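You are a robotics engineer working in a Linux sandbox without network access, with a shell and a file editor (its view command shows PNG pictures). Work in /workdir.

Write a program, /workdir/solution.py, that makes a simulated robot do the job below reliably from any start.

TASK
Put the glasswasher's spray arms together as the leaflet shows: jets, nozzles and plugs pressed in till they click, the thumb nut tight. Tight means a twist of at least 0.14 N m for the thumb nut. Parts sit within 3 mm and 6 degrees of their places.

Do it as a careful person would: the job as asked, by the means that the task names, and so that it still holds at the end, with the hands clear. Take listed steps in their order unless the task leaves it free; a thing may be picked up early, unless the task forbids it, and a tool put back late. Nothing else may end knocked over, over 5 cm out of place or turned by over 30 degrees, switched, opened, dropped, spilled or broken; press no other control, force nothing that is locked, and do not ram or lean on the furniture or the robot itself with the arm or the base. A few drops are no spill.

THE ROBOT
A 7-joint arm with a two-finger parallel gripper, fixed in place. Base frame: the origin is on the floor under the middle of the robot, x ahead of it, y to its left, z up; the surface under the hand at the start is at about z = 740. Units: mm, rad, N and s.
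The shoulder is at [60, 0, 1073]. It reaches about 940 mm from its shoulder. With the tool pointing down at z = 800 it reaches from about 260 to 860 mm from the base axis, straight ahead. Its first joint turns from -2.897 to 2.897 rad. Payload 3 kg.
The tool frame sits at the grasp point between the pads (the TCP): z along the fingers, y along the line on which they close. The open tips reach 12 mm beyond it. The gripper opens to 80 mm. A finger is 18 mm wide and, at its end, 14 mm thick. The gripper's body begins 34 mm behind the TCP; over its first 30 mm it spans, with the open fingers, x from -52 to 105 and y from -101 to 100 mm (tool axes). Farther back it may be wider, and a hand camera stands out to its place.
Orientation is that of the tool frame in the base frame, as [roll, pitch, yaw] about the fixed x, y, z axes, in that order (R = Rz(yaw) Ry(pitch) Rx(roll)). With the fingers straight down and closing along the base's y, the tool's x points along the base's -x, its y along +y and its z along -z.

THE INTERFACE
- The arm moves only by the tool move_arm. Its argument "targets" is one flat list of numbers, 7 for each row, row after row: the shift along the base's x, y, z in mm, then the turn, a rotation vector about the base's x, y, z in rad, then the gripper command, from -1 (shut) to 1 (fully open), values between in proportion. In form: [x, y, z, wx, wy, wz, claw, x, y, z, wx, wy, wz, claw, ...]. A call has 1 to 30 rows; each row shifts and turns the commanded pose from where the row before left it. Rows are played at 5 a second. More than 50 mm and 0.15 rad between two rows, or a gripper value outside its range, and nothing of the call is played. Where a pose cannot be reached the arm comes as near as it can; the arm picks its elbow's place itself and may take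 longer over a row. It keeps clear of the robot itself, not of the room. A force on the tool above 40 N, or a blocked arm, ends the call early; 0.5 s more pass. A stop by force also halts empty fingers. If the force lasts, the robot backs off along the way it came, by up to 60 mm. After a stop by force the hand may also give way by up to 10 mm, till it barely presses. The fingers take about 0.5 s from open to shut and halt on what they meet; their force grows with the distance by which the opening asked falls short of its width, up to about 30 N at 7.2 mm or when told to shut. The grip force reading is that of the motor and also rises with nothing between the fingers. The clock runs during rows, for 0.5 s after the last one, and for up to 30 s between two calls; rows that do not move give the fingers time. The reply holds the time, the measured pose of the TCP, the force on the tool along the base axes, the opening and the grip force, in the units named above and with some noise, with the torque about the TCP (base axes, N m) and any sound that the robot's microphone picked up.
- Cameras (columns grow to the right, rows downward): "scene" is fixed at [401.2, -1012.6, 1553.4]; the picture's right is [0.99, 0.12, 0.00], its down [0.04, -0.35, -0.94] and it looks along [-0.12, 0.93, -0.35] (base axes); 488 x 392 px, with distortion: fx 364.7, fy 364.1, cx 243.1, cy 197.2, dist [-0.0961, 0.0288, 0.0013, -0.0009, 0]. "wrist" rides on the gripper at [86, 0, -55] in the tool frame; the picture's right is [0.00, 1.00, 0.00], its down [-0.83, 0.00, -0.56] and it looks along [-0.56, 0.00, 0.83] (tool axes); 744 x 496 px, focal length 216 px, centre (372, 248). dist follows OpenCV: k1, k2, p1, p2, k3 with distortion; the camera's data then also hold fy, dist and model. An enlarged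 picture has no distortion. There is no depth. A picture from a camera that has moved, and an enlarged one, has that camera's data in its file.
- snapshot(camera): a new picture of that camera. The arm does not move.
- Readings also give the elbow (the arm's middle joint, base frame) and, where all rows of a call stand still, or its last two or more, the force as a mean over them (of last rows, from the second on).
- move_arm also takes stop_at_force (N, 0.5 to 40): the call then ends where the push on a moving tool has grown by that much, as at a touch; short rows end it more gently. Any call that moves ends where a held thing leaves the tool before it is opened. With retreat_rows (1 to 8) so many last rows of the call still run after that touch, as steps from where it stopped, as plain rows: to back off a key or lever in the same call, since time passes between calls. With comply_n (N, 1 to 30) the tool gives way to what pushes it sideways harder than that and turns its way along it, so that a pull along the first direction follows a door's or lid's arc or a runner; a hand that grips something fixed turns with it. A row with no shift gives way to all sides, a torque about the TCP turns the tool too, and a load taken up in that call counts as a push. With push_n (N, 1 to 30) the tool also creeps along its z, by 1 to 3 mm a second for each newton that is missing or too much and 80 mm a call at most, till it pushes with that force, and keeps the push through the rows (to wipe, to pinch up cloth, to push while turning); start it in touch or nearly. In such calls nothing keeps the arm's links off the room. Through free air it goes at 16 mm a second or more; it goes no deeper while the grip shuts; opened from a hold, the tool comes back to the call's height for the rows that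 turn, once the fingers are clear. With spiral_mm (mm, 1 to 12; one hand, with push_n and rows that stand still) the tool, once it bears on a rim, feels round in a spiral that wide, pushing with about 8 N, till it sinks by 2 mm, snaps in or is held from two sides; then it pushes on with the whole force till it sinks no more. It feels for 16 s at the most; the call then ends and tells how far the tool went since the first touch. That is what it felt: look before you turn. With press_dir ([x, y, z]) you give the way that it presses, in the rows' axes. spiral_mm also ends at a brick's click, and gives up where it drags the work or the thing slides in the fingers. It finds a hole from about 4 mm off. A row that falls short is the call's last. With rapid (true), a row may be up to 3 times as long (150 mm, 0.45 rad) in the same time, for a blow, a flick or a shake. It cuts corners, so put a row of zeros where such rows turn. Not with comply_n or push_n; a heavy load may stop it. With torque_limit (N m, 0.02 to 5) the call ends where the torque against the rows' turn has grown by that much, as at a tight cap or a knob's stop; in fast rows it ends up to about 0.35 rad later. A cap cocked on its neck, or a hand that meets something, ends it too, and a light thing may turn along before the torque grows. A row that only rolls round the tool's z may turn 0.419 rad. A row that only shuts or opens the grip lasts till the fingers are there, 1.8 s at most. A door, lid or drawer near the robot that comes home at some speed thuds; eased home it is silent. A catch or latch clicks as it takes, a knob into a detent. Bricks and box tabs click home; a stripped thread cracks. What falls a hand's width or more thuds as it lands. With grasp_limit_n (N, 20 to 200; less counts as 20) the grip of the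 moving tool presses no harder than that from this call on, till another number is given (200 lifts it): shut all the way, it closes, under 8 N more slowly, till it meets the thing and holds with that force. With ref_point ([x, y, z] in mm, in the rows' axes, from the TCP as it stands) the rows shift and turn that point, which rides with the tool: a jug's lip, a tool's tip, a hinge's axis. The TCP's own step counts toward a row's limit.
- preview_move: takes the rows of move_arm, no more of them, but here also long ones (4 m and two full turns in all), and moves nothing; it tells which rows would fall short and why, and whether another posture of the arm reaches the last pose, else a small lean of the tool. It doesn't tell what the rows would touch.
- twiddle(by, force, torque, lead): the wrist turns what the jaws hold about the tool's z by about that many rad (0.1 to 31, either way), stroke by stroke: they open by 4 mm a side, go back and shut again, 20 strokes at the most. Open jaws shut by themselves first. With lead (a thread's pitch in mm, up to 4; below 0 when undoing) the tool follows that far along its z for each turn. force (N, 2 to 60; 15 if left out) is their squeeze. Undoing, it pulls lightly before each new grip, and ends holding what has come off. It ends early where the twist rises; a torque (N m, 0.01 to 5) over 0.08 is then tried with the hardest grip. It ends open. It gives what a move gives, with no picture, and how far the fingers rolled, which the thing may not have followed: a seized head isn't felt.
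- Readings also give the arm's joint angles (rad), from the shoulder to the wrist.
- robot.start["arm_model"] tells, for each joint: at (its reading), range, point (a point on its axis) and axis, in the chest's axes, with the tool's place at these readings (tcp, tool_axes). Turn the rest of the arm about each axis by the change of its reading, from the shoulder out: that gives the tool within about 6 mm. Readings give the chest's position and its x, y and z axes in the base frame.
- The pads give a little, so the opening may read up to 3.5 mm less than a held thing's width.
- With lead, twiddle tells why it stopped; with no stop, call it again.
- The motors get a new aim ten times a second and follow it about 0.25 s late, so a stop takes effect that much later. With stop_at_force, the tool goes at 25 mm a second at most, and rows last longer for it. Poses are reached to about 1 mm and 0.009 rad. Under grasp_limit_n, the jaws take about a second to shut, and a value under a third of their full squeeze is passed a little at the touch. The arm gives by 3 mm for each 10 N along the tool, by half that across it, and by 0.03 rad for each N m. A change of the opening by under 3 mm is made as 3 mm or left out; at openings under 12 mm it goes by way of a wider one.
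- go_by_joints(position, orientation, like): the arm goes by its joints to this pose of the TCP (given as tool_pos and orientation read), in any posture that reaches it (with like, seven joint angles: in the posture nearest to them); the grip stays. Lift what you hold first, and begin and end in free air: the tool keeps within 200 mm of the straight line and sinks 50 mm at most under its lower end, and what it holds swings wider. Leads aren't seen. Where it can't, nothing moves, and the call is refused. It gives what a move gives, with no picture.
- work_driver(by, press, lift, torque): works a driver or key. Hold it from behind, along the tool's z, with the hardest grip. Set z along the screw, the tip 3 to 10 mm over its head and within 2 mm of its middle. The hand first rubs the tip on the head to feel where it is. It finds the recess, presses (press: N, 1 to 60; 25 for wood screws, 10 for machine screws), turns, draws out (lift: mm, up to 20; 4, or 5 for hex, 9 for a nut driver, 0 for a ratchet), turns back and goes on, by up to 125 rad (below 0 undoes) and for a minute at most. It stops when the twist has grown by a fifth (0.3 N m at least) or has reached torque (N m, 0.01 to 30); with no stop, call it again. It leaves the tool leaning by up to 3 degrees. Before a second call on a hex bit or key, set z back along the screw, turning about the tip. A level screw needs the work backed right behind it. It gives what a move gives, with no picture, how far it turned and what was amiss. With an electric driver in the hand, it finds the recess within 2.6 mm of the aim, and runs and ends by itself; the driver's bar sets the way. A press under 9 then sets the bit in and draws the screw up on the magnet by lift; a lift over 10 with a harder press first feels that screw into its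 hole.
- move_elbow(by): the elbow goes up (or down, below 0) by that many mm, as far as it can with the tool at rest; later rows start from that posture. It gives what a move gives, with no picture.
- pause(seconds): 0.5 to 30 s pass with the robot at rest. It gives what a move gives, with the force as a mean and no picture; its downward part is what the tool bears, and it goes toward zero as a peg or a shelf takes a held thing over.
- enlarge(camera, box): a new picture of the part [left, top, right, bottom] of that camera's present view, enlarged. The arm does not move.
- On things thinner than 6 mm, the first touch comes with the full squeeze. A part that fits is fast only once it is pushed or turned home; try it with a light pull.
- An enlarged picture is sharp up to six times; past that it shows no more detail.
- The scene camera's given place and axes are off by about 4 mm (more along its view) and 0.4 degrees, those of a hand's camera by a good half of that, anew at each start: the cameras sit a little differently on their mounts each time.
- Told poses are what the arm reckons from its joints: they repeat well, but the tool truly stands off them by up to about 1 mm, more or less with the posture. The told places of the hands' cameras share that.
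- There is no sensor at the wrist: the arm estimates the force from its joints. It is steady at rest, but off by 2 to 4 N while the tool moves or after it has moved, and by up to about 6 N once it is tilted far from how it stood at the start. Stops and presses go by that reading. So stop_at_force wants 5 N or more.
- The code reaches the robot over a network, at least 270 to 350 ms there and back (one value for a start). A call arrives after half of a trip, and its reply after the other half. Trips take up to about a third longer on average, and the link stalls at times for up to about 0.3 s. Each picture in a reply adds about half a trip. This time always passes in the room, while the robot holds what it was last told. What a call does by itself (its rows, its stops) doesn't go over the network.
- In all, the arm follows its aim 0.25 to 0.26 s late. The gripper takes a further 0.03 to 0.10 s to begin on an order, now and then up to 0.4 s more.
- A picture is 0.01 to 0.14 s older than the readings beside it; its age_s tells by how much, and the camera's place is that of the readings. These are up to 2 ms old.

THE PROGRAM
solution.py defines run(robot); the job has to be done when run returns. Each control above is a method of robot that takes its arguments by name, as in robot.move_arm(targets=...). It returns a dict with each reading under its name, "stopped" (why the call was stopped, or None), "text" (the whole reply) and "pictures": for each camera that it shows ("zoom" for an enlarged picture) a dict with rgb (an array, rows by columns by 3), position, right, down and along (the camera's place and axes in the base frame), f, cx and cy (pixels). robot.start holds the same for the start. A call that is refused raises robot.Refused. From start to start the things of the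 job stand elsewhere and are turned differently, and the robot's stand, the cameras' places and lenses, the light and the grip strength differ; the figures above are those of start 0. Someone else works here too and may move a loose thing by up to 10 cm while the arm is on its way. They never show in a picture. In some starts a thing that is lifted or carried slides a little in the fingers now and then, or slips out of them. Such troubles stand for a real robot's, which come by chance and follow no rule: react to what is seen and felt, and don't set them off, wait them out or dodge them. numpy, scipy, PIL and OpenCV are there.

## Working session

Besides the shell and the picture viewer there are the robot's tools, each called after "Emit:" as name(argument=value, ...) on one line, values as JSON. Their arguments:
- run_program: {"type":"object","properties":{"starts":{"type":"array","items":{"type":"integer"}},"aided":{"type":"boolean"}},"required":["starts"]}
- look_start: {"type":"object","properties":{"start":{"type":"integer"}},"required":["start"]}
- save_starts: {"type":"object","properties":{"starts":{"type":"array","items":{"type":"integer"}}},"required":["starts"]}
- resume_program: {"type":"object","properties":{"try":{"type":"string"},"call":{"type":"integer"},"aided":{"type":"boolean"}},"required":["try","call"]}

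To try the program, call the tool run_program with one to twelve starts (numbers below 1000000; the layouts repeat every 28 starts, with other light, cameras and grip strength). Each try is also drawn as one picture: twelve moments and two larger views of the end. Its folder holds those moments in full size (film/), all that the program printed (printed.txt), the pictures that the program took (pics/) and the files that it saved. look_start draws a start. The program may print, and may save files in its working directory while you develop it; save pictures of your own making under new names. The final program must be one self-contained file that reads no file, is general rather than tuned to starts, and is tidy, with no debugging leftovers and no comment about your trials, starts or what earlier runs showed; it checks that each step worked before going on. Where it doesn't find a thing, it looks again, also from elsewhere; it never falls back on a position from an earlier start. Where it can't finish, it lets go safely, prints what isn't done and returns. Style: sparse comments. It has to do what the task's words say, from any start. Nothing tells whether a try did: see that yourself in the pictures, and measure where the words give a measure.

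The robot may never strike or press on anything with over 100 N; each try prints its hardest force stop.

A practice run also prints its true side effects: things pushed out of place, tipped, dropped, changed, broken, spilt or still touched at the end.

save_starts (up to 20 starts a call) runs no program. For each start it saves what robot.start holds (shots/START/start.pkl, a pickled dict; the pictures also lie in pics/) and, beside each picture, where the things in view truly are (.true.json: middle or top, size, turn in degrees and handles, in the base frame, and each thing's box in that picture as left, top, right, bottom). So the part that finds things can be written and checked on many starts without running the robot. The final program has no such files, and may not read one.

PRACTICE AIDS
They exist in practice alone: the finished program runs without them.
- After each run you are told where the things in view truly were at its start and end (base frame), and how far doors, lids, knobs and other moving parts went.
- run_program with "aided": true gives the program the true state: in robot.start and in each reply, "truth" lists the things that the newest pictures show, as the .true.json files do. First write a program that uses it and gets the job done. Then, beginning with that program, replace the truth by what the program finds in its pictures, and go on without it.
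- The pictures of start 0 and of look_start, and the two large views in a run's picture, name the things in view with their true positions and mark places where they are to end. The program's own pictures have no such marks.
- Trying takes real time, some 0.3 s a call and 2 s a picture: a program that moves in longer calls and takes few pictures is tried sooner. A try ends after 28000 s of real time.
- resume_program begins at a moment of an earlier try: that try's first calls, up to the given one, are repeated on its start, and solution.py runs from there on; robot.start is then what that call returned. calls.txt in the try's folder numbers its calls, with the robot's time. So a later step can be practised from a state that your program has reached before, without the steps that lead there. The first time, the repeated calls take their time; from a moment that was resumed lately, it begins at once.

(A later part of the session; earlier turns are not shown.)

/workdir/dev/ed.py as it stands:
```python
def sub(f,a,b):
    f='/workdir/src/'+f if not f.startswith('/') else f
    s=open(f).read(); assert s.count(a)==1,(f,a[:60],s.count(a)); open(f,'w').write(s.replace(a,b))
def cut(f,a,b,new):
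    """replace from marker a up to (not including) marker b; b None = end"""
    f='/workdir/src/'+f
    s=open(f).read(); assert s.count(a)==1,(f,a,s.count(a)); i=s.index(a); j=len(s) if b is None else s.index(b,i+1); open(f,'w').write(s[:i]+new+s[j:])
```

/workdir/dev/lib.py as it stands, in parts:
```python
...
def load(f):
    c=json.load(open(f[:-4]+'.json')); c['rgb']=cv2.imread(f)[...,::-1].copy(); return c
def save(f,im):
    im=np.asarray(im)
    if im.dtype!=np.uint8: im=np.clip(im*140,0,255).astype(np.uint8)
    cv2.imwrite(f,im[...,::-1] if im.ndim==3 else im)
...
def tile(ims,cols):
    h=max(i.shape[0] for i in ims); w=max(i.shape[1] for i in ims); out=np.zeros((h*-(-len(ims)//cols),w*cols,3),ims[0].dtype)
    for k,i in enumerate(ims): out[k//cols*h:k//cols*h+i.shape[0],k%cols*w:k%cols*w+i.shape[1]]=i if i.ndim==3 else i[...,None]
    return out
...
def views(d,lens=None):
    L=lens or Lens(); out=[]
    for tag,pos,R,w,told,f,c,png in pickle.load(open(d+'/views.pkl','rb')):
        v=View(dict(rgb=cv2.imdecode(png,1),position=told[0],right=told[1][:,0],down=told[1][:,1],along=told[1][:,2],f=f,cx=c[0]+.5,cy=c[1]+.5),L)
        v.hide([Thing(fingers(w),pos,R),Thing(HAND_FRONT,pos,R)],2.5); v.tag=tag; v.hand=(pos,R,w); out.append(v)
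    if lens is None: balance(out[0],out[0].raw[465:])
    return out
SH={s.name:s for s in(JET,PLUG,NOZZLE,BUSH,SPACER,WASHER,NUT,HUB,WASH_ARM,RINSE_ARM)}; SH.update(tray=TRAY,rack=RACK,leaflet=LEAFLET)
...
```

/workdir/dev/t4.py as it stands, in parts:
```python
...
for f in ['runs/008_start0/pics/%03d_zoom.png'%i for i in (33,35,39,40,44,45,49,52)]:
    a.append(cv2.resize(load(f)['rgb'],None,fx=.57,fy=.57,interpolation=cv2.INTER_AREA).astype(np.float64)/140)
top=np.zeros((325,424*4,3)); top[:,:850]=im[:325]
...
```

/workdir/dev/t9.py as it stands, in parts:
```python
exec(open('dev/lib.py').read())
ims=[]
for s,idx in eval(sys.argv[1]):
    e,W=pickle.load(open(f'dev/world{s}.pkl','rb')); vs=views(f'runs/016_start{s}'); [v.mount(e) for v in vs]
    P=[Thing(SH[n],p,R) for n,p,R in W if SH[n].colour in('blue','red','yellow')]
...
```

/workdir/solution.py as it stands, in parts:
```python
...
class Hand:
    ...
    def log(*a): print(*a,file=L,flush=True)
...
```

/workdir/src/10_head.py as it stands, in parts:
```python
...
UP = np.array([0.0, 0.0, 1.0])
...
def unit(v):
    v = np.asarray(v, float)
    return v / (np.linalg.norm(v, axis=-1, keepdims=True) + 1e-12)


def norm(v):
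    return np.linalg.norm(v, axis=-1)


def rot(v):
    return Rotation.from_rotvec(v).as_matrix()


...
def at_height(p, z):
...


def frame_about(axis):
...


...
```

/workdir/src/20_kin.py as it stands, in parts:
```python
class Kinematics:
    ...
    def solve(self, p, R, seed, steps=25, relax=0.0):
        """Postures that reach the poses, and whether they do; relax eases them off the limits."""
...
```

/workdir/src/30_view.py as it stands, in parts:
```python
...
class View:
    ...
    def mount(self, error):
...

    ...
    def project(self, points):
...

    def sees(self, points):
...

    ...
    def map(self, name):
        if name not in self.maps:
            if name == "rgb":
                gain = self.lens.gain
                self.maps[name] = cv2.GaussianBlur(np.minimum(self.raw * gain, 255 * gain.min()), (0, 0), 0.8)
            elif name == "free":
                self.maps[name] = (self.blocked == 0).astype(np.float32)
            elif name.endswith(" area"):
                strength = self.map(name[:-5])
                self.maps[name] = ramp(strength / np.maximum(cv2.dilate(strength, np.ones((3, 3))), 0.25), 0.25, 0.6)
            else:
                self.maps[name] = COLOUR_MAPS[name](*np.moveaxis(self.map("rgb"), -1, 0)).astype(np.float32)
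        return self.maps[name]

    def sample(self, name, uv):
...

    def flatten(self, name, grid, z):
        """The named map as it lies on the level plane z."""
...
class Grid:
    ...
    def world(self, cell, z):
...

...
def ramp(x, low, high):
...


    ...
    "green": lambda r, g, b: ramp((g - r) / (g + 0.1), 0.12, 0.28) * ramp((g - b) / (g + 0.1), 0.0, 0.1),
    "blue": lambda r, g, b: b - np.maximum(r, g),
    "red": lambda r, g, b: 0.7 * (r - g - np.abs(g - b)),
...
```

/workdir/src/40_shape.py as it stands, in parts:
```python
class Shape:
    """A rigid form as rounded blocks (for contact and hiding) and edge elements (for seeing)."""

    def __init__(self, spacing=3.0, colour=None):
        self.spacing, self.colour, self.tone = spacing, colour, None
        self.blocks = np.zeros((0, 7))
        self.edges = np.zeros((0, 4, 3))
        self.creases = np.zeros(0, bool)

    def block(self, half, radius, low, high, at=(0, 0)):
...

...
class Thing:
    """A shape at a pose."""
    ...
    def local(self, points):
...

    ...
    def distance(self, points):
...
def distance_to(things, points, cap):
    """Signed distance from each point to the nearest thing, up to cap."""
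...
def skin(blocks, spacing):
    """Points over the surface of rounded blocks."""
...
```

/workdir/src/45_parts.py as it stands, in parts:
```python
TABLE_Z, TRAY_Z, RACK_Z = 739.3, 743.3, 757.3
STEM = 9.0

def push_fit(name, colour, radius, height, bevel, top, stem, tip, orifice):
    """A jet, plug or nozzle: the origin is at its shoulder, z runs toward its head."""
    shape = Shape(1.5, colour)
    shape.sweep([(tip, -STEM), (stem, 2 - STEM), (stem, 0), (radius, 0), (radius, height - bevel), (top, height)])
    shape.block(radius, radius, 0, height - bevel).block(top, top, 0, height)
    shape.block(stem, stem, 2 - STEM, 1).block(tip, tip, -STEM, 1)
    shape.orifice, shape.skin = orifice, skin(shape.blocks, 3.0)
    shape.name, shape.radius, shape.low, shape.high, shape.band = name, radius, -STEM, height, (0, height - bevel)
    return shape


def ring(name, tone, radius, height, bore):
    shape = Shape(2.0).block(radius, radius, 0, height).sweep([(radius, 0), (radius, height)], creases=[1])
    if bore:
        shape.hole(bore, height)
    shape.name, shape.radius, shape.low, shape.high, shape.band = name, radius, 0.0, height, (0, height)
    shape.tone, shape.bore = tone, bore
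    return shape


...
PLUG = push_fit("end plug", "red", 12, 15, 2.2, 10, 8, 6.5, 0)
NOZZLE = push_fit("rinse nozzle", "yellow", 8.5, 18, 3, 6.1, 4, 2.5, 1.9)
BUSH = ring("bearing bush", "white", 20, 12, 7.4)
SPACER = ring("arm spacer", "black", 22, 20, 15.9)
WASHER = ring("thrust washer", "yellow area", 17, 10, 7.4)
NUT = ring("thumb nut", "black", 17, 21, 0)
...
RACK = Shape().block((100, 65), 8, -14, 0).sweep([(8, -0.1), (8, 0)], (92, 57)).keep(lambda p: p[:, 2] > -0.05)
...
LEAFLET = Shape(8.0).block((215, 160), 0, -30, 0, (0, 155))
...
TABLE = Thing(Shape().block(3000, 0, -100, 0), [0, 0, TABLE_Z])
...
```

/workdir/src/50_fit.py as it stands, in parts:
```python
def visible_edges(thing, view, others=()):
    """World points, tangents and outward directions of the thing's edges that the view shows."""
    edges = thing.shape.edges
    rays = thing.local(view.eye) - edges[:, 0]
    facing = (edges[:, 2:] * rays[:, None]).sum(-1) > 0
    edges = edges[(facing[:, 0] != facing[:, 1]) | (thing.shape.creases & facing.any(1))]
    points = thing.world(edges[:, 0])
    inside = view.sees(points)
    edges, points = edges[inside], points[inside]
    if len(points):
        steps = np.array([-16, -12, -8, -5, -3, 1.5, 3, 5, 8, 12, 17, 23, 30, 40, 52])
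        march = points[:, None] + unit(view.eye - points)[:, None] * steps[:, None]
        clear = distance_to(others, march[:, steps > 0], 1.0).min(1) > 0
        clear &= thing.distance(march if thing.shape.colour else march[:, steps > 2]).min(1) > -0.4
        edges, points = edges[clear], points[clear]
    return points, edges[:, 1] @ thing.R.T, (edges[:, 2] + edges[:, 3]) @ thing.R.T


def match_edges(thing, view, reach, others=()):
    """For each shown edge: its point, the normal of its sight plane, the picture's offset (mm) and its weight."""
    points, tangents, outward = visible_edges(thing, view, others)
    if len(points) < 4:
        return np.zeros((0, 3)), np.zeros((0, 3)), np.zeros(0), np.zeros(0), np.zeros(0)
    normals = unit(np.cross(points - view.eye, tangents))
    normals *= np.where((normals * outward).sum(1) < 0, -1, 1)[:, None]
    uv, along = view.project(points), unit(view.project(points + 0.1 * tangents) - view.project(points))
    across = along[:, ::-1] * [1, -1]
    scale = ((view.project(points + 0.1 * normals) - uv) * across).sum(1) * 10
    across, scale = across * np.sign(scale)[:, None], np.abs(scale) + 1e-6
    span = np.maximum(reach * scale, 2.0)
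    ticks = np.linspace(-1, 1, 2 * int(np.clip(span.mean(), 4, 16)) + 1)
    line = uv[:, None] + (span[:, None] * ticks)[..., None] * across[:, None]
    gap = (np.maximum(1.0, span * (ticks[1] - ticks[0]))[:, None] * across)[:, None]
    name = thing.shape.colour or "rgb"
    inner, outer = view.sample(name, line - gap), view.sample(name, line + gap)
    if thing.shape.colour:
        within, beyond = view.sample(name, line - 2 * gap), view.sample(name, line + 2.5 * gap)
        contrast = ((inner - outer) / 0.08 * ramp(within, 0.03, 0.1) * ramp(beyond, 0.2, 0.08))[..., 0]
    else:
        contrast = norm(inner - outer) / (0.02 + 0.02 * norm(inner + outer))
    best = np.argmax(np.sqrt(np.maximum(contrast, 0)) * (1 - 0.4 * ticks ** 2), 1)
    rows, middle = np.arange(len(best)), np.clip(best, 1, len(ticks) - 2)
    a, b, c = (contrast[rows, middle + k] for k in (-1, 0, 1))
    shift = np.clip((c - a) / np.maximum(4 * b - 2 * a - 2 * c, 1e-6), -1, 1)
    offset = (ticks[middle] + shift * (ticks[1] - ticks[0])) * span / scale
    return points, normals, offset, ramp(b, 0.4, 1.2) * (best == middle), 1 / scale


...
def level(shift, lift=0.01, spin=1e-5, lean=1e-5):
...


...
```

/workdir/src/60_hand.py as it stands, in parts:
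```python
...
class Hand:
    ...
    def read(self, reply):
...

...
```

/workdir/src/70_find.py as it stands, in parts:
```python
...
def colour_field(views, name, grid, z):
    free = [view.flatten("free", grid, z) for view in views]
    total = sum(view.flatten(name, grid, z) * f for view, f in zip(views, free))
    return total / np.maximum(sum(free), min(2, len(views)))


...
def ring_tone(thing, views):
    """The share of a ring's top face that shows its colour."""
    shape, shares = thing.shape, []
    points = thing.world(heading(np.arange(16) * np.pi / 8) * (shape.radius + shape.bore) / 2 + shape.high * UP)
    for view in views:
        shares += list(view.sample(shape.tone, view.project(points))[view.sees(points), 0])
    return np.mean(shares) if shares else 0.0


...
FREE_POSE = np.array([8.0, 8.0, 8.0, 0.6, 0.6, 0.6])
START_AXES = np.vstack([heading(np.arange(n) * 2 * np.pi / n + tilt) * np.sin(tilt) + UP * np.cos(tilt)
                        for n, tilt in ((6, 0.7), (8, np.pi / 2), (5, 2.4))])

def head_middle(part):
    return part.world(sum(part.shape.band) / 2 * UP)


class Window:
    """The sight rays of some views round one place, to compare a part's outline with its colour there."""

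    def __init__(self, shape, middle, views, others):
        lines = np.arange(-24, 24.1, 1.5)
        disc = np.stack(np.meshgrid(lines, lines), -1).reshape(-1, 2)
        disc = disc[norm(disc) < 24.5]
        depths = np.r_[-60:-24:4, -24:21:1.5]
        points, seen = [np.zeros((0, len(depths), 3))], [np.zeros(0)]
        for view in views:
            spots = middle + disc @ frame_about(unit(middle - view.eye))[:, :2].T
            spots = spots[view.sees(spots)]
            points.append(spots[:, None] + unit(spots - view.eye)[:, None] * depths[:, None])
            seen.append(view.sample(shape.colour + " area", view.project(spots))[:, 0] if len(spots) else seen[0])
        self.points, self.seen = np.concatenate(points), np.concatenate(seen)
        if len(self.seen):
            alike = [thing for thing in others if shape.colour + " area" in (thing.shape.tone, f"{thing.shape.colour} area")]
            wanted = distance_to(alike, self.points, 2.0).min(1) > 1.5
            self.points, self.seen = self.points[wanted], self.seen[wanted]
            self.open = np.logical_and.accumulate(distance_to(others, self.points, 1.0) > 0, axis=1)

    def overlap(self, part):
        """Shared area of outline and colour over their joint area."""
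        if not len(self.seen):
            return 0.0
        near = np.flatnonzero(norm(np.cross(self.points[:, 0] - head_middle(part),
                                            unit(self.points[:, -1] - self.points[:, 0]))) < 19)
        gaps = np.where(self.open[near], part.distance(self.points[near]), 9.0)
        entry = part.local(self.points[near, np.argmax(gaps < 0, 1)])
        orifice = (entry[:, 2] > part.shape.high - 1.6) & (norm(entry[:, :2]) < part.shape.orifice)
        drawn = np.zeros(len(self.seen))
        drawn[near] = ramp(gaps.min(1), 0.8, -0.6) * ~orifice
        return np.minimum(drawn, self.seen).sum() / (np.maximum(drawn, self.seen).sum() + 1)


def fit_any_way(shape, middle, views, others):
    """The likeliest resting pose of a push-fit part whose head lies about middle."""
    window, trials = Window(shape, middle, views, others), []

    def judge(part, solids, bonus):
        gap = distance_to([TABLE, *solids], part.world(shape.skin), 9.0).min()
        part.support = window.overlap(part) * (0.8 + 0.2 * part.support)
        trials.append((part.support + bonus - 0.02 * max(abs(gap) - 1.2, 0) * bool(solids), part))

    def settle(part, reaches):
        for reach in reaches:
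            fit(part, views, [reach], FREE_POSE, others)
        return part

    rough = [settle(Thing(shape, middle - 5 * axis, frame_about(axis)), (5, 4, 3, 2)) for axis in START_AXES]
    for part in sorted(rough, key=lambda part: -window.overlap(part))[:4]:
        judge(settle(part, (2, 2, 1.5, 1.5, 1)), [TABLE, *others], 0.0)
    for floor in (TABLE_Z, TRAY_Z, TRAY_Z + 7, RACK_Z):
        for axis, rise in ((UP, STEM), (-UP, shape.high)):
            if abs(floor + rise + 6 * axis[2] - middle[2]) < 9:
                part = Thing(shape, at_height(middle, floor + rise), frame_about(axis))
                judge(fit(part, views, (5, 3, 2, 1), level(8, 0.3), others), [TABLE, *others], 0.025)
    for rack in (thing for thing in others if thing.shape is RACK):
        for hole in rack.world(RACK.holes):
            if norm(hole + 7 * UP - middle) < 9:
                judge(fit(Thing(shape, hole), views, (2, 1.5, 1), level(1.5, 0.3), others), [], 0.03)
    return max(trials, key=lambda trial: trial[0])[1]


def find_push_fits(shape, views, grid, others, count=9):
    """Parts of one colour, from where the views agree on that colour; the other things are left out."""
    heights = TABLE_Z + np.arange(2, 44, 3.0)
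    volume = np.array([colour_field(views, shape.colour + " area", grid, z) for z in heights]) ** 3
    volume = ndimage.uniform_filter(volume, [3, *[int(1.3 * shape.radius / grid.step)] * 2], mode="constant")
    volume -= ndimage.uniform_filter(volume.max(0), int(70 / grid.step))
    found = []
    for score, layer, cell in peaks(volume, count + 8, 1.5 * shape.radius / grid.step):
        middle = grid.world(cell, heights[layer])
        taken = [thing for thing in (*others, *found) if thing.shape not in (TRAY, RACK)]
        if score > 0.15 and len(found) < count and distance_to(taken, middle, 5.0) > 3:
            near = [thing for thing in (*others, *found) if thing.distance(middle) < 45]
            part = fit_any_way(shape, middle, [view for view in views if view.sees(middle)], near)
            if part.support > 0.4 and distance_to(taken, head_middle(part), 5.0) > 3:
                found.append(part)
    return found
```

View /workdir/pics/m.png

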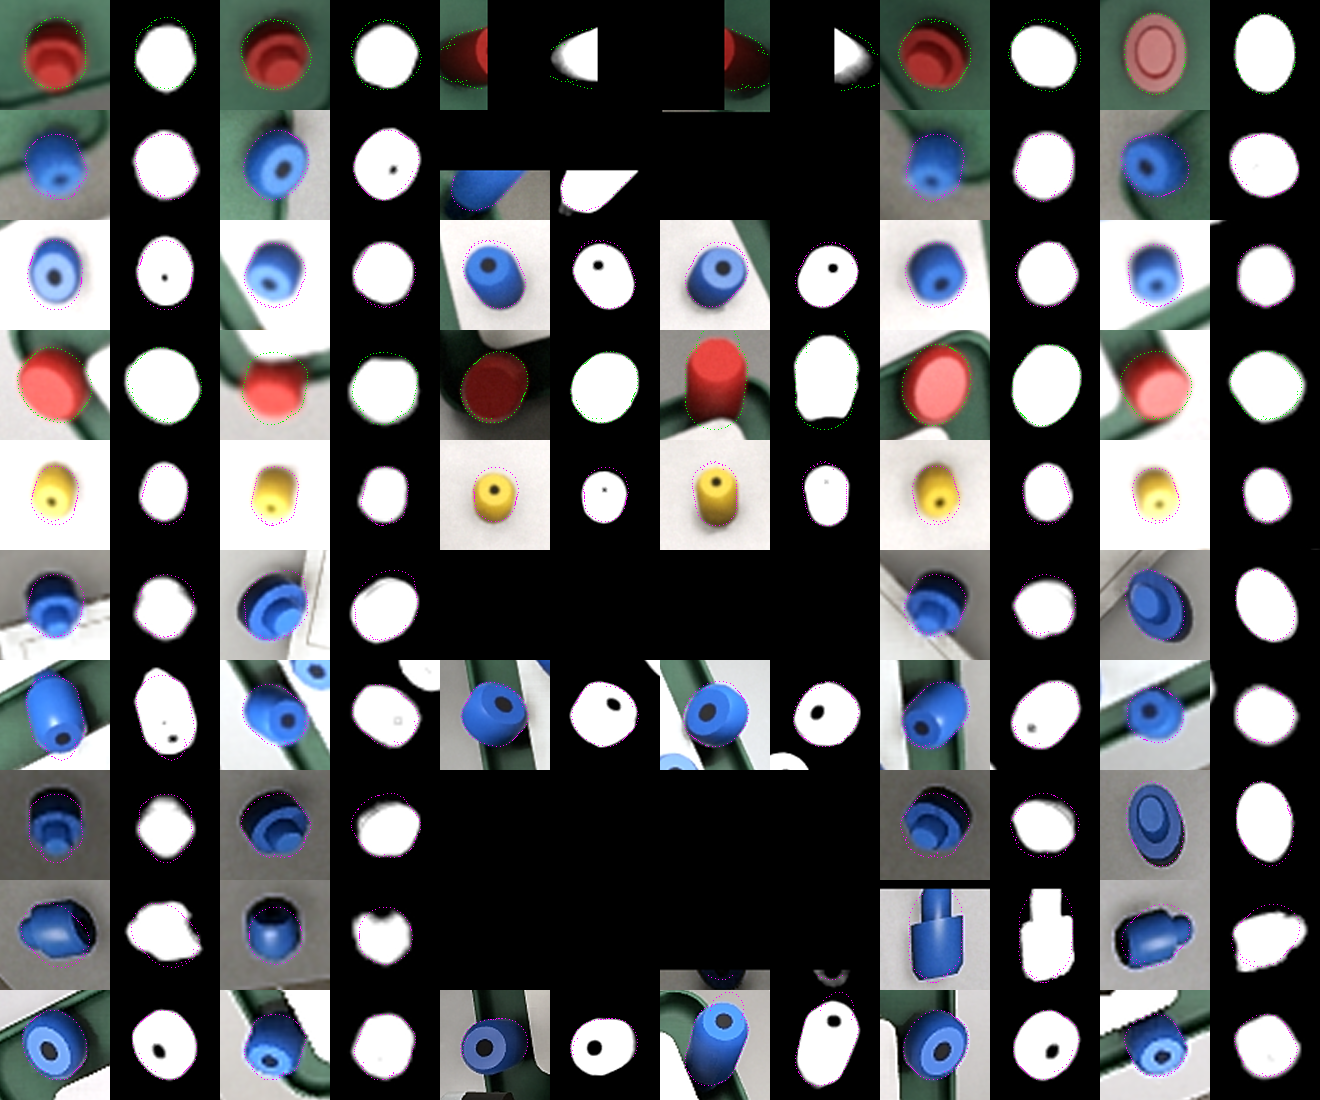

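```bash
cd /workdir && python3 - <<'E'
exec(open('dev/ed.py').read())
cut('45_parts.py','def push_fit','def ring','''def push_fit(name, colour, radius, height, bevel, top, stem, tip, orifice):
    """A jet, plug or nozzle: the origin is at its shoulder, z runs toward its head."""
    shape = Shape().block(radius, radius, 0, height - bevel).block(top, top, 0, height)
    shape.block(stem, stem, 2 - STEM, 1).block(tip, tip, -STEM, 1)
    shape.profile = [(0, -STEM), (tip, -STEM), (stem, 2 - STEM), (stem, 0), (radius, 0), (radius, height - bevel),
                     (top, height), (0, height)]
    shape.name, shape.radius, shape.low, shape.high, shape.band = name, radius, -STEM, height, (0, height - bevel)
    shape.colour, shape.orifice = colour, orifice
    return shape


''')
sub('45_parts.py','shape.tone, shape.bore = tone, bore','shape.colour, shape.bore = colour, bore')
sub('45_parts.py','def ring(name, tone,','def ring(name, colour,')
sub('45_parts.py','"yellow area"','"yellow"')
sub('40_shape.py','''    def __init__(self, spacing=3.0, colour=None):
        self.spacing, self.colour, self.tone = spacing, colour, None
''','''    def __init__(self, spacing=3.0):
        self.spacing, self.colour, self.profile = spacing, None, None
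''')
cut('30_view.py','            elif name.endswith(" area")','            else:','')
cut('30_view.py','    "blue": lambda',None,'''    "blue": lambda r, g, b: np.maximum(b - np.maximum(r, g), 0) * 3,
    "red": lambda r, g, b: np.maximum(r - g - np.abs(g - b) - 0.03, 0) * 2,
    "yellow": lambda r, g, b: np.maximum(np.minimum(r, g) - b - 0.2 * np.maximum(r - g, 0) - 0.03, 0) * 2.5,
}


''')
cut('50_fit.py','        steps = np.array([-16','        edges, points = edges[clear]','''        steps = np.array([2.5, 5, 8, 12, 17, 23, 30, 40, 52])
        march = points[:, None] + unit(view.eye - points)[:, None] * steps[:, None]
        clear = distance_to([thing, *others], march, 1.0).min(1) > -0.3
''')
cut('50_fit.py','    name = thing.shape.colour or','    best = np.argmax','''    inner, outer = view.sample("rgb", line - gap), view.sample("rgb", line + gap)
    contrast = norm(inner - outer) / (0.02 + 0.02 * norm(inner + outer))
''')
sub('70_find.py','view.sample(shape.tone, view.project(points))[view.sees(points), 0]','view.sample(shape.colour, view.project(points))[view.sees(points), 0].clip(0, 1)')
s=open('src/70_find.py').read().replace('shape.tone','shape.colour'); open('src/70_find.py','w').write(s)
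sub('70_find.py','view.flatten(name, grid, z) * f','np.minimum(view.flatten(name, grid, z), 1) * f')
open('src/55_shade.py','w').write('''def head_middle(part):
    return part.world(sum(part.shape.band) / 2 * UP)


def cast(part, origins, rays):
    """Where rays meet a push-fit part: how far along, the outward normal, and the share of its colour."""
    (x, y, z), (dx, dy, dz) = (np.moveaxis(v, -1, 0).astype(np.float32) for v in (part.local(origins), rays @ part.R))
    flat, mixed, square = dx * dx + dy * dy, x * dx + y * dy, x * x + y * y
    depth, face = np.full(x.shape, np.inf, np.float32), np.zeros(x.shape, int)
    profile = part.shape.profile
    with np.errstate(all="ignore"):
        for k, ((r0, z0), (r1, z1)) in enumerate(zip(profile, profile[1:])):
            if z0 == z1:
                t = (z0 - z) / dz
                hit = square + t * (2 * mixed + t * flat) < max(r0, r1) ** 2
            else:
                slope = (r1 - r0) / (z1 - z0)
                r = r0 + slope * (z - z0)
                a, b = flat - (slope * dz) ** 2, mixed - slope * r * dz
                t = (-b - np.sqrt(b * b - a * (square - r * r))) / a
                hit = np.abs(z + t * dz - (z0 + z1) / 2) < (z1 - z0) / 2
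            hit &= t < depth
            depth, face = np.where(hit, t, depth), np.where(hit, k, face)
    solid = np.isfinite(depth)
    depth = np.where(solid, depth, 0)
    x, y = x + depth * dx, y + depth * dy
    radius = np.hypot(x, y) + 1e-6
    run, rise = np.moveaxis(unit(np.diff(profile, axis=0))[face], -1, 0)
    normals = np.stack([rise * x / radius, rise * y / radius, -run], -1) @ part.R.T
    return solid, depth, normals, solid & ~((face == len(profile) - 2) & (radius < part.shape.orifice))


class Window:
    """Small patches of some views round one place, against which a shaded push-fit part is fitted."""

    def __init__(self, shape, middle, views, others, step=1.2):
        lines = np.arange(-24, 24.01, step)
        square = np.stack(np.meshgrid(lines, lines), -1)
        jitter = np.random.default_rng(0).uniform(-0.3, 0.3, square.shape) * step
        depths = np.r_[-60:-24:4, -24:21:1.5]
        alike = [thing for thing in others if thing.shape.colour == shape.colour]
        self.step, patches = step, []
        for view in views:
            frame = frame_about(unit(middle - view.eye))
            spots = middle + square @ frame[:, :2].T
            wanted = view.sees(spots) & (norm(square) < 24.5)
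            if wanted[norm(square) < 12].mean() > 0.25:
                rays = unit(spots - view.eye)
                march = spots[..., None, :] + rays[..., None, :] * depths[:, None]
                wanted &= distance_to(alike, march, 3.0).min(-1) > 2
                cover = np.where(distance_to(others, march, 1.0) < 0, depths - 0.7, 99.0).min(-1)
                seen = cv2.GaussianBlur(view.sample(shape.colour, view.project(spots))[..., 0], (0, 0), 0.7)
                blur = np.hypot(0.7, 1.2 * view.depth(middle) / view.f / step)
                strength = np.percentile(seen[norm(square) < 12], 75) + 0.15
                patches.append((frame, spots + jitter @ frame[:, :2].T, rays, wanted, cover, seen / strength, blur))
        self.count = len(patches)
        if patches:
            self.frames, self.spots, self.rays, self.wanted, self.cover, self.seen, self.blurs = map(np.array, zip(*patches))

    def compare(self, part):
        """The misfit of each pixel, and its slopes against shifts and turns of the part."""
        solid, depth, normals, coloured = cast(part, self.spots, self.rays)
        layers = np.concatenate([coloured[..., None] * np.concatenate([np.ones_like(depth)[..., None], normals], -1),
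                                 np.stack([solid, depth], -1)], -1).astype(np.float32)
        layers = np.array([cv2.GaussianBlur(layer, (0, 0), blur) for layer, blur in zip(layers, self.blurs)])
        depth = layers[..., 5] / (layers[..., 4] + 1e-3)
        shown = self.wanted * ramp(self.cover - depth, -1, 1)
        basis = (layers[..., :4] * shown[..., None]).reshape(self.count, -1, 4)
        ridge = np.diag([3.0, 12, 12, 6]) / self.step ** 2
        light = np.linalg.solve(basis.transpose(0, 2, 1) @ basis + ridge, basis.transpose(0, 2, 1)
                                @ self.seen.reshape(self.count, -1, 1) + ridge @ [[0.6], [0], [0], [0.3]])
        drawn = (layers[..., :4] @ light[:, None])[..., 0]
        down, right = np.gradient(drawn, self.step, axis=(1, 2))
        frames = self.frames[:, None, None]
        slope = -shown[..., None] * (right[..., None] * frames[..., 0] + down[..., None] * frames[..., 1])
        slope -= (slope * self.rays).sum(-1, keepdims=True) * frames[..., 2]
        lever = self.spots + depth[..., None] * self.rays - head_middle(part)
        misfit = self.seen * self.wanted - drawn * shown
        return misfit.ravel(), np.concatenate([slope, np.cross(lever, slope)], -1).reshape(-1, 6)

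    def fit(self, part, rounds, slack, axes=np.eye(3)):
        """Moves the part to where it explains most of its colour; that share is its support."""
        part.support = 0.0
        if not self.count:
            return part
        turn, drift = np.kron(np.eye(2), axes), np.zeros(6)
        prior = turn @ np.diag(1 / np.square(slack)) @ turn.T
        for _ in range(rounds):
            misfit, jac = self.compare(part)
            weighted = jac.T * (2 * self.step ** 2 / (1 + (misfit / 0.4) ** 2))
            spin = np.r_[0, 0, 0, 100 * part.axis]
            step = np.linalg.solve(weighted @ jac + prior + np.outer(spin, spin), 1.5 * weighted @ misfit - prior @ drift)
            step /= max(1, norm(step[:3]) / 4, norm(step[3:]) / 0.3)
            middle, drift = head_middle(part), drift + step
            part.pos, part.R = middle + step[:3] + rot(step[3:]) @ (part.pos - middle), rot(step[3:]) @ part.R
        misfit = self.compare(part)[0]
        part.support = 1 - np.sum(misfit ** 2) / (np.sum((self.seen * self.wanted) ** 2) + 1)
        return part


''')
cut('70_find.py','def head_middle','def find_push_fits','''def fit_any_way(shape, middle, views, others):
    """The likeliest resting pose of a push-fit part whose head lies about middle."""
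    coarse = Window(shape, middle, views, others, 2.0)
    rough = [coarse.fit(Thing(shape, middle - 5 * axis, frame_about(axis)), 4, FREE_POSE) for axis in START_AXES]
    rough.sort(key=lambda part: -part.support)
    middle, probes, trials = head_middle(rough[0]), skin(shape.blocks, 3.0), []
    window = Window(shape, middle, views, others, 1.0)

    def judge(part, solids, bonus):
        gap = abs(distance_to(solids, part.world(probes), 9.0).min()) if solids else 0.0
        trials.append((np.log(1 - min(part.support, 0.999)) - bonus + 0.12 * max(gap - 1.2, 0), part))

    for part in rough[:4]:
        judge(window.fit(part, 6, FREE_POSE), [TABLE, *others], 0.0)
    for floor in (TABLE_Z, TRAY_Z, TRAY_Z + 7, RACK_Z):
        for axis, rise in ((UP, STEM), (-UP, shape.high)):
            if abs(floor + rise + 6 * axis[2] - middle[2]) < 9:
                part = Thing(shape, at_height(middle, floor + rise), frame_about(axis))
                judge(window.fit(part, 4, level(8, 0.15)), [TABLE, *others], 0.1)
    for rack in (thing for thing in others if thing.shape is RACK):
        for hole in rack.world(RACK.holes):
            if norm(hole + 7 * UP - middle) < 9:
                judge(window.fit(Thing(shape, hole), 3, level(1.5, 0.15)), [], 0.15)
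    fit_any_way.trials = trials
    return min(trials, key=lambda trial: trial[0])[1]


''')
sub('70_find.py','shape.colour + " area"','shape.colour')
sub('70_find.py',' for z in heights]) ** 3',' for z in heights]) ** 2')
sub('70_find.py','part.support > 0.4 and','part.support > 0.7 and')
E
export OMP_NUM_THREADS=1 OPENBLAS_NUM_THREADS=1
(python3 dev/t8.py 0 4 8 > /tmp/o1 2>&1 & python3 dev/t8.py 18 21 23 > /tmp/o2 2>&1; wait); cat /tmp/o1 /tmp/o2 | sed "s/'//g; s/  */ /g"
```

```text
0 cal [ 0.33 -0.38 -0.86 0.58 1.51 1.23] 757.3 0.91 rack in tray [ -0.2 -80.45 18. ] -0.1 tray 0.67 hub ok0 0.70 1 2.1
 [ok0 0.71, ok0 0.82, [-2.2 -0.7 -1. ] t0/0 s0.93, ok0 0.82, [-2.3 -0.1 -1.2] t0/0 s0.67, ?755 t0 s0.82] 6.1
 7 [ok90 0.94, ok0 0.97, ok0 0.97, [-1.4 -1.8 -0.1] t0/0 s0.97, ok0 0.98, ok0 0.98, ?767 t36 s0.85] 12.8
 2 [[ 1.3 0.8 -7.8] t21/180 s0.98, ok0 0.98] 15.8
 4 [[-1.5 -1.5 0.8] t91/90 s0.98, ok90 0.98, ?753 t94 s0.98, ?753 t92 s0.97] 22.3
4 cal [-0.63 0.33 1.04 2.46 -1.67 4.26] 757.71 0.81 rack in tray [ -0.1 -80.51 18. ] -0.1 tray 0.72 hub [ 8. 0.8 -1.5] t0/0 s0.36 1 2.7
 [ok0 0.84, ok0 0.89, ok0 0.83, ok0 0.47, ok0 0.81, ?756 t0 s0.85] 6.9
 6 [ok90 0.98, ok90 0.98, [0.3 1.3 2.5] t159/180 s0.95, ok90 0.97, ok45 0.95, ok0 0.97] 14.5
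 2 [[ 0.4 2.4 -1. ] t132/129 s0.97, [ 1.6 2.2 -1.1] t15/0 s0.98] 19.4
 4 [?762 t0 s0.98, ok0 0.97, ?762 t0 s0.98, ok0 0.97] 24.7
8 cal [ 0.8 0.24 -1.07 -1.41 -1.71 2.13] 757.42 0.85 rack in tray [ -0.41 -80.73 18. ] -0.2 tray 0.65 hub ok0 0.75 1 2.2
 [ok0 0.67, ok0 0.82, ok0 0.81, ok0 0.58, ok0 0.70, ?753 t0 s0.75] 5.9
 6 [[-0.5 -0.3 6.2] t166/0 s0.98, ok0 0.97, ok0 0.97, ok0 0.97, ok0 0.97, ok0 0.96] 13.2
 2 [[-2.2 2.7 -7.7] t17/180 s0.97, [-1.4 0.4 -0.7] t12/0 s0.98] 15.1
 4 [?762 t0 s0.97, ?762 t0 s0.97, ok112 0.98, [-0.3 -0.1 1.7] t91/90 s0.96] 20.1
18 cal [ 0.61 -0.18 0.86 -2.91 0.31 -2.77] 757.14 0.89 rack in tray [ 0.58 -80.24 18. ] -0.0 tray 0.7 hub ok0 0.75 0 2.1
 [ok0 0.84, ok0 0.96, ok0 0.89, ok0 0.92, ok0 0.69, ?753 t0 s0.74] 8.0
 6 [ok180 0.96, ok90 0.97, ok180 0.96, ok0 0.98, ok0 0.99, ok0 0.98] 14.2
 2 [[-0. -1.1 -1.8] t9/0 s0.98, ok180 0.94] 17.3
 4 [?762 t0 s0.98, ?752 t91 s0.77, ok0 0.85, ok0 0.98] 24.2
21 cal [-0.25 0.72 0.09 0.55 0.13 -3.02] 757.34 0.82 rack in tray [ -0.46 -80.9 18. ] -0.4 tray 0.59 hub ok0 0.80 1 3.0
 [[ 2.4 -0.3 0.8] t0/0 s0.58, [ 2.4 0.1 -0.4] t0/0 s0.78, ok0 0.86, ok0 0.65, ok0 0.79, ?753 t0 s0.61] 7.1
 6 [[ 0.9 -0.6 1.4] t161/180 s0.97, ok90 0.99, ok0 0.97, ok0 0.97, ok0 0.97, ok0 0.98] 14.1
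 2 [[ 0.1 2.2 -5.8] t25/180 s0.99, [ 0.6 -0.3 -1.4] t6/0 s0.99] 16.4
 4 [?762 t0 s0.98, ?762 t0 s0.97, ok90 0.81, ok0 0.96] 20.7
23 cal [-0.49 0.32 -0.16 -1.71 -2.02 5.52] 757.53 0.9 rack in tray [ 0.07 -80.26 18. ] -0.0 tray 0.73 hub ok0 0.88 1 2.7
 [ok0 0.81, ok0 0.92, ok0 0.89, ok0 0.81, ok0 0.88, ?754 t0 s0.65] 6.5
 6 [ok90 0.99, [0.5 0. 0.3] t5/0 s0.98, ok0 0.98, ok0 0.99, ok0 0.98, ok0 0.99] 13.5
 3 [[ 0.6 -1.1 -1.7] t7/0 s0.98, ok0 0.99, ?769 t0 s0.75] 16.5
 4 [?762 t0 s0.99, ok0 0.98, ok90 0.82, ?762 t0 s0.89] 20.4
```

```bash
cd /workdir && cat > dev/t10.py <<'E'
exec(open('dev/lib.py').read())
ims=[]
for s,n,k in eval(sys.argv[1]):
    e,W=pickle.load(open(f'dev/world{s}.pkl','rb')); vs=views(f'runs/016_start{s}'); [v.mount(e) for v in vs]; vs=[v for v in vs if v.tag in('far','near')]
    A=[Thing(SH[m],p,R) for m,p,R in W]; P=[a for a in A if getattr(a.shape,'name','')==n][k]; c=head_middle(P)
    oth=[a for a in A if a is not P and a.shape is not LEAFLET and a.distance(c)<45]
    vv=[v for v in vs if v.sees(c)]
    b=fit_any_way(P.shape,c,vv,oth); T=fit_any_way.trials
    print(s,n,[(round(x,2),round(t.support,3),round(np.degrees(np.arccos(t.axis[2].clip(-1,1)))),round(head_middle(t)[2],1)) for x,t in T].__repr__().replace('np.float64',''))
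    w=Window(P.shape,c,vv,oth,1.0); alt=min([t for t in T if t[1].axis@b.axis<0.995 and abs(t[1].axis[2])>.999],key=lambda t:t[0])[1]
    for t in(None,b,alt):
        m=w.seen*w.wanted-(0 if t is None else w.compare(t)[0].reshape(w.seen.shape))
        ims.append(cv2.resize(np.hstack(list(m[:4])+[m[0]*0]*(4-len(m))),None,fx=2,fy=2))
save('pics/m.png',tile([np.clip(i*170,0,255).astype(np.uint8) for i in ims],3))
E
python3 dev/t10.py "((0,'end plug',0),(8,'end plug',0),(8,'end plug',1),(8,'wash jet',0),(21,'wash jet',0),(21,'end plug',0),(4,'end plug',1),(18,'rinse nozzle',1))"
```

```text
0 end plug [((-3.4), (0.978), 20, (751.4)), ((-3.42), (0.978), 20, (751.4)), ((-3.41), (0.978), 20, (751.3)), ((-3.4), (0.978), 20, (751.3)), ((-3.09), (0.954), 0, (754.5)), ((-2.61), (0.92), 180, (748.3)), ((-2.41), (0.901), 0, (758.6)), ((-2.92), (0.94), 180, (751.8)), ((-1.58), (0.889), 180, (759.0))]
8 end plug [((-3.14), (0.97), 17, (751.5)), ((-3.14), (0.97), 17, (751.5)), ((-3.13), (0.97), 17, (751.5)), ((-3.14), (0.97), 17, (751.5)), ((-2.87), (0.942), 0, (754.4)), ((-2.32), (0.892), 180, (748.6)), ((-2.21), (0.878), 0, (758.5)), ((-2.65), (0.922), 180, (751.8)), ((-1.44), (0.871), 180, (759.0))]
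8 end plug [((-4.02), (0.982), 7, (754.6)), ((-4.01), (0.982), 7, (754.4)), ((-4.02), (0.982), 7, (754.5)), ((-4.02), (0.982), 7, (754.6)), ((-3.99), (0.98), 0, (754.7)), ((-2.42), (0.902), 180, (748.4)), ((-3.07), (0.962), 0, (758.4)), ((-2.57), (0.941), 180, (752.1)), ((-1.94), (0.929), 180, (758.7))]
8 wash jet [((-3.77), (0.977), 166, (759.1)), ((-3.84), (0.978), 5, (758.9)), ((-3.76), (0.977), 168, (759.2)), ((-3.78), (0.977), 168, (759.2)), ((-3.04), (0.949), 0, (755.2)), ((-3.97), (0.979), 0, (758.8)), ((-2.38), (0.902), 180, (753.4)), ((-2.49), (0.923), 0, (765.4)), ((-3.63), (0.971), 180, (759.7)), ((-1.68), (0.893), 180, (766.4))]
21 wash jet [((-3.3), (0.963), 162, (750.4)), ((-3.32), (0.964), 161, (750.5)), ((-3.32), (0.964), 161, (750.4)), ((-2.1), (0.934), 21, (749.0)), ((-2.22), (0.88), 0, (754.7)), ((-3.31), (0.96), 180, (748.8)), ((-1.83), (0.873), 0, (758.7)), ((-2.5), (0.933), 180, (752.6)), ((-1.49), (0.903), 180, (759.6))]
21 end plug [((-3.55), (0.985), 25, (749.2)), ((-3.52), (0.985), 25, (749.2)), ((-3.56), (0.986), 25, (749.2)), ((-3.17), (0.958), 160, (749.7)), ((-2.74), (0.929), 0, (754.5)), ((-3.15), (0.953), 180, (747.9)), ((-1.94), (0.884), 0, (758.5)), ((-2.39), (0.926), 180, (751.7))]
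4 end plug [((-3.66), (0.977), 15, (758.2)), ((-3.67), (0.977), 15, (758.2)), ((-3.65), (0.976), 15, (758.1)), ((-3.65), (0.976), 15, (758.2)), ((-2.95), (0.947), 0, (755.0)), ((-3.57), (0.969), 0, (758.7)), ((-2.18), (0.875), 180, (752.5)), ((-2.02), (0.921), 0, (765.4)), ((-2.43), (0.943), 180, (758.9)), ((-1.46), (0.9), 180, (765.7))]
18 rinse nozzle [((-3.76), (0.977), 91, (752.3)), ((-3.76), (0.977), 89, (752.3)), ((-3.76), (0.977), 91, (752.3)), ((-3.77), (0.977), 89, (752.4)), ((-1.59), (0.789), 0, (755.6)), ((-1.7), (0.798), 180, (750.0)), ((-1.55), (0.764), 0, (759.7)), ((-1.71), (0.799), 180, (753.6))]
```

View /workdir/pics/m.png

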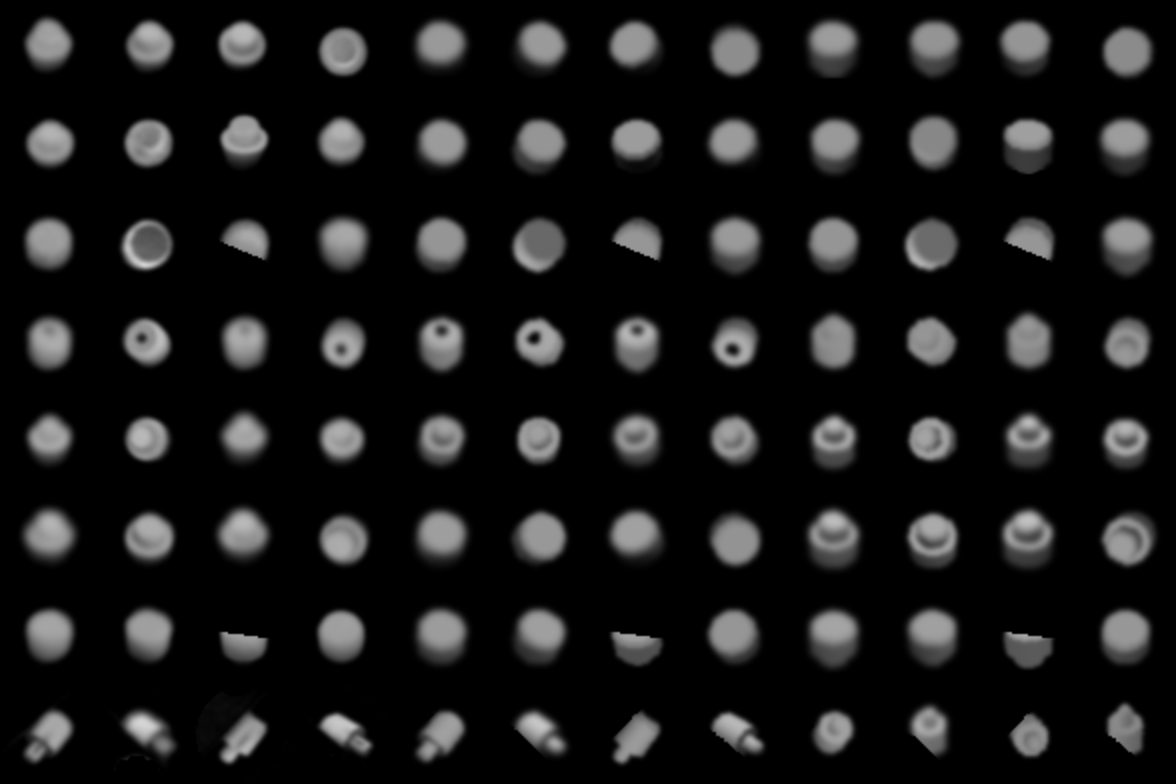

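```bash
cd /workdir && python3 - <<'E'
exec(open('dev/ed.py').read())
cut('55_shade.py','        layers = np.concatenate([col','        down, right =','''        rise = (self.spots[..., 2] + depth * self.rays[..., 2] - head_middle(part)[2]) / 10
        shading = np.stack([np.ones_like(rise), *np.moveaxis(normals, -1, 0), rise * (1 - normals[..., 2])], -1)
        layers = np.concatenate([coloured[..., None] * shading, np.stack([solid, depth], -1)], -1).astype(np.float32)
        layers = np.array([cv2.GaussianBlur(layer, (0, 0), blur) for layer, blur in zip(layers, self.blurs)])
        depth = layers[..., 6] / (layers[..., 5] + 1e-3)
        shown = self.wanted * ramp(self.cover - depth, -1, 1)
        basis = (layers[..., :5] * shown[..., None]).reshape(self.count, -1, 5)
        ridge = np.diag([1.0, 8, 8, 3, 3]) / self.step ** 2
        light = np.linalg.solve(basis.transpose(0, 2, 1) @ basis + ridge, basis.transpose(0, 2, 1)
                                @ self.seen.reshape(self.count, -1, 1) + ridge @ [[0.7], [0], [0], [0.2], [0.2]])
        drawn = (layers[..., :5] @ light[:, None])[..., 0]
''')
sub('55_shade.py','''        misfit = self.compare(part)[0]
        part.support = 1 - np.sum(misfit ** 2) / (np.sum((self.seen * self.wanted) ** 2) + 1)
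''','''        misfit = self.compare(part)[0].reshape(self.seen.shape)
        part.support = 1 - self.detail(misfit) / (self.detail(self.seen * self.wanted) + 1)
''')
sub('55_shade.py','''    def fit(self, part''','''    def detail(self, patches):
        return np.sum((patches - HP * ndimage.gaussian_filter(patches, 2.5 / self.step, axes=(1, 2))) ** 2)

    def fit(self, part''')
sub('55_shade.py','def head_middle','import os\nHP=float(os.environ.get("HP",.7))\ndef head_middle')
sub('70_find.py','part.support > 0.7 and','part.support > 0.6 and')
E
export OMP_NUM_THREADS=1 OPENBLAS_NUM_THREADS=1
(python3 dev/t8.py 0 4 8 > /tmp/o1 2>&1 & python3 dev/t8.py 18 21 23 > /tmp/o2 2>&1; wait); cat /tmp/o1 /tmp/o2 | sed "s/'//g; s/  */ /g" | grep -v -e cal -e '^ \['
```

```text
 6 [ok90 0.88, ok0 0.94, ok0 0.95, [-1.3 -1.8 -0.2] t0/0 s0.96, ok0 0.95, ok0 0.96] 13.9
 2 [ok180 0.95, ok0 0.96] 15.8
 4 [[-1.5 -1.4 0.7] t91/90 s0.92, ok90 0.93, ?753 t94 s0.93, ?753 t91 s0.91] 20.9
 7 [ok90 0.96, ok90 0.95, [0.2 1.1 1.3] t178/180 s0.97, ok90 0.92, ok45 0.91, ok0 0.94, ?770 t180 s0.74] 15.4
 5 [[ 0.3 2.2 -0.8] t133/129 s0.93, ok0 0.95, ?746 t83 s0.89, ?769 t0 s0.83, ?769 t0 s0.84] 18.6
 4 [?762 t0 s0.96, ok0 0.95, ?762 t0 s0.96, ok0 0.96] 22.4
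 6 [ok0 0.95, ok0 0.94, ok0 0.94, ok0 0.93, ok0 0.93, ok0 0.92] 13.8
 2 [ok180 0.93, ok0 0.96] 15.6
 4 [?762 t0 s0.95, ?762 t0 s0.94, ok112 0.93, [-0.2 -0.1 1.8] t91/90 s0.89] 20.2
 8 [[-0.4 -1.7 0.1] t175/180 s0.96, ok90 0.94, ok180 0.96, ok0 0.96, ok0 0.97, ok0 0.98, ?763 t0 s0.79, ?770 t180 s0.78] 12.8
 2 [ok0 0.96, ok180 0.93] 15.5
 4 [?762 t0 s0.97, ?752 t91 s0.66, ok0 0.80, ok0 0.97] 21.1
 7 [ok180 0.98, ok90 0.96, ok0 0.95, ok0 0.94, ok0 0.94, ok0 0.95, ?770 t180 s0.71] 17.0
 2 [ok180 0.97, ok0 0.97] 19.3
 4 [?762 t0 s0.95, ?762 t0 s0.95, ok90 0.73, ok0 0.93] 23.3
 6 [ok90 0.98, ok0 0.98, ok0 0.97, ok0 0.98, ok0 0.97, ok0 0.98] 12.7
 3 [ok0 0.95, ok0 0.98, ?769 t0 s0.89] 15.0
 4 [?762 t0 s0.97, ok0 0.97, ok90 0.72, ?762 t0 s0.82] 18.7
```

```bash
cd /workdir && python3 - <<'E'
exec(open('dev/lib.py').read())
save('pics/m.png',cv2.resize(tile([cv2.imread(f'pics/lf{s}.png')[...,::-1] for s in(0,4,8,18,21,23)],2),None,fx=.8,fy=.8,interpolation=cv2.INTER_AREA))
E
grep -n "def run" -A60 runs/016_start0/solution.py | head -70
```

```text
689:def run(robot):
690-    np.set_printoptions(precision=2,suppress=True,linewidth=200)
691-    L=open('log.txt','w')
692-    def log(*a): print(*a,file=L,flush=True)
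693-    H=Hand(robot); rec=[]
694-    look=H.look
695-    def lk(tag,points=None):
696-        v=look(points); rec.append((tag,H.pos,H.R,H.width,v.told,v.f,v.centre,cv2.imencode('.png',v.raw)[1])); pickle.dump(rec,open('views.pkl','wb')); return v
697-    foot=H.arm.shoulder*[1,1,0]; az=bearing(H.pos-foot); trays=[]; aim=az
698-    for k,turn in enumerate((0,.6,-.6,1.2,-1.2)):
699-        aim=az+turn if not trays or k>2 else aim+np.sign(wrap(bearing(trays[0].pos-foot)-aim))*.6
700-        H.travel([TABLE],foot+420*heading(aim)+1240*UP,tool_frame(aim,.05))
701-        v=lk('wide')
702-        if k==0: balance(v,v.raw[465:],1.)
703-        trays+=[t for t in find_trays(v) if all(norm(t.pos-o.pos)>150 for o in trays)]
704-        log(k,aim,[t.pos for t in trays])
705-        if len(trays)==2: break
706-    trays.sort(key=lambda t:bearing(t.pos-foot)); parts,arms=trays
707-    mid=(parts.pos+arms.pos)/2; depth=parts.R[:,1]; side=parts.R[:,0]
708-    def area(c,a,b,h=40): return np.array([c+x*a*side+y*b*depth+z*UP for x in(-1,1) for y in(-1,1) for z in(0,h)])
709-    obst=[TABLE,Thing(LEAFLET,parts.pos+190*depth-200*side,parts.R@rot([np.pi/2-LEAFLET_LEAN,0,0])),Thing(Shape().block(200,0,0,135),mid)]
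710-    c=(mid+arms.pos)/2; H.travel(obst,*sight_pose(c,bearing(c-foot),.3,540))
711-    lk('wide'); lk('arms',area(arms.pos,150,190)); lk('hub',area(mid+110*depth,260,260))
712-    c=parts.pos; a=bearing(c-foot); rack=c-75*depth
713-    for yaw,slant,dist in((0,.5,430),(-1.4,.5,420),(-1.4,-.4,200),(1.6,-.4,200),(1.6,.5,420),(3.0,.3,430)):
714-        try: H.travel(obst,*sight_pose(c if dist>300 else rack,a+yaw,slant,dist))
715-        except Retry as e: log('skip',yaw,e); continue
716-        if dist>300: lk('far',area(c,205,250))
717-        else: lk('near',area(rack,130,100,20))
718-        if yaw==0: lk('hub',area(mid+110*depth,260,260))
719-        log(yaw,H.q,H.pos)
720-    p=area(rack,100,100); local=0
721-    r=robot.enlarge(camera='wrist',box=[272,50,472,350]); log(r['pictures']['zoom']['rgb'].shape,r['pictures']['zoom']['f'],r.keys(),r['clock'])
```

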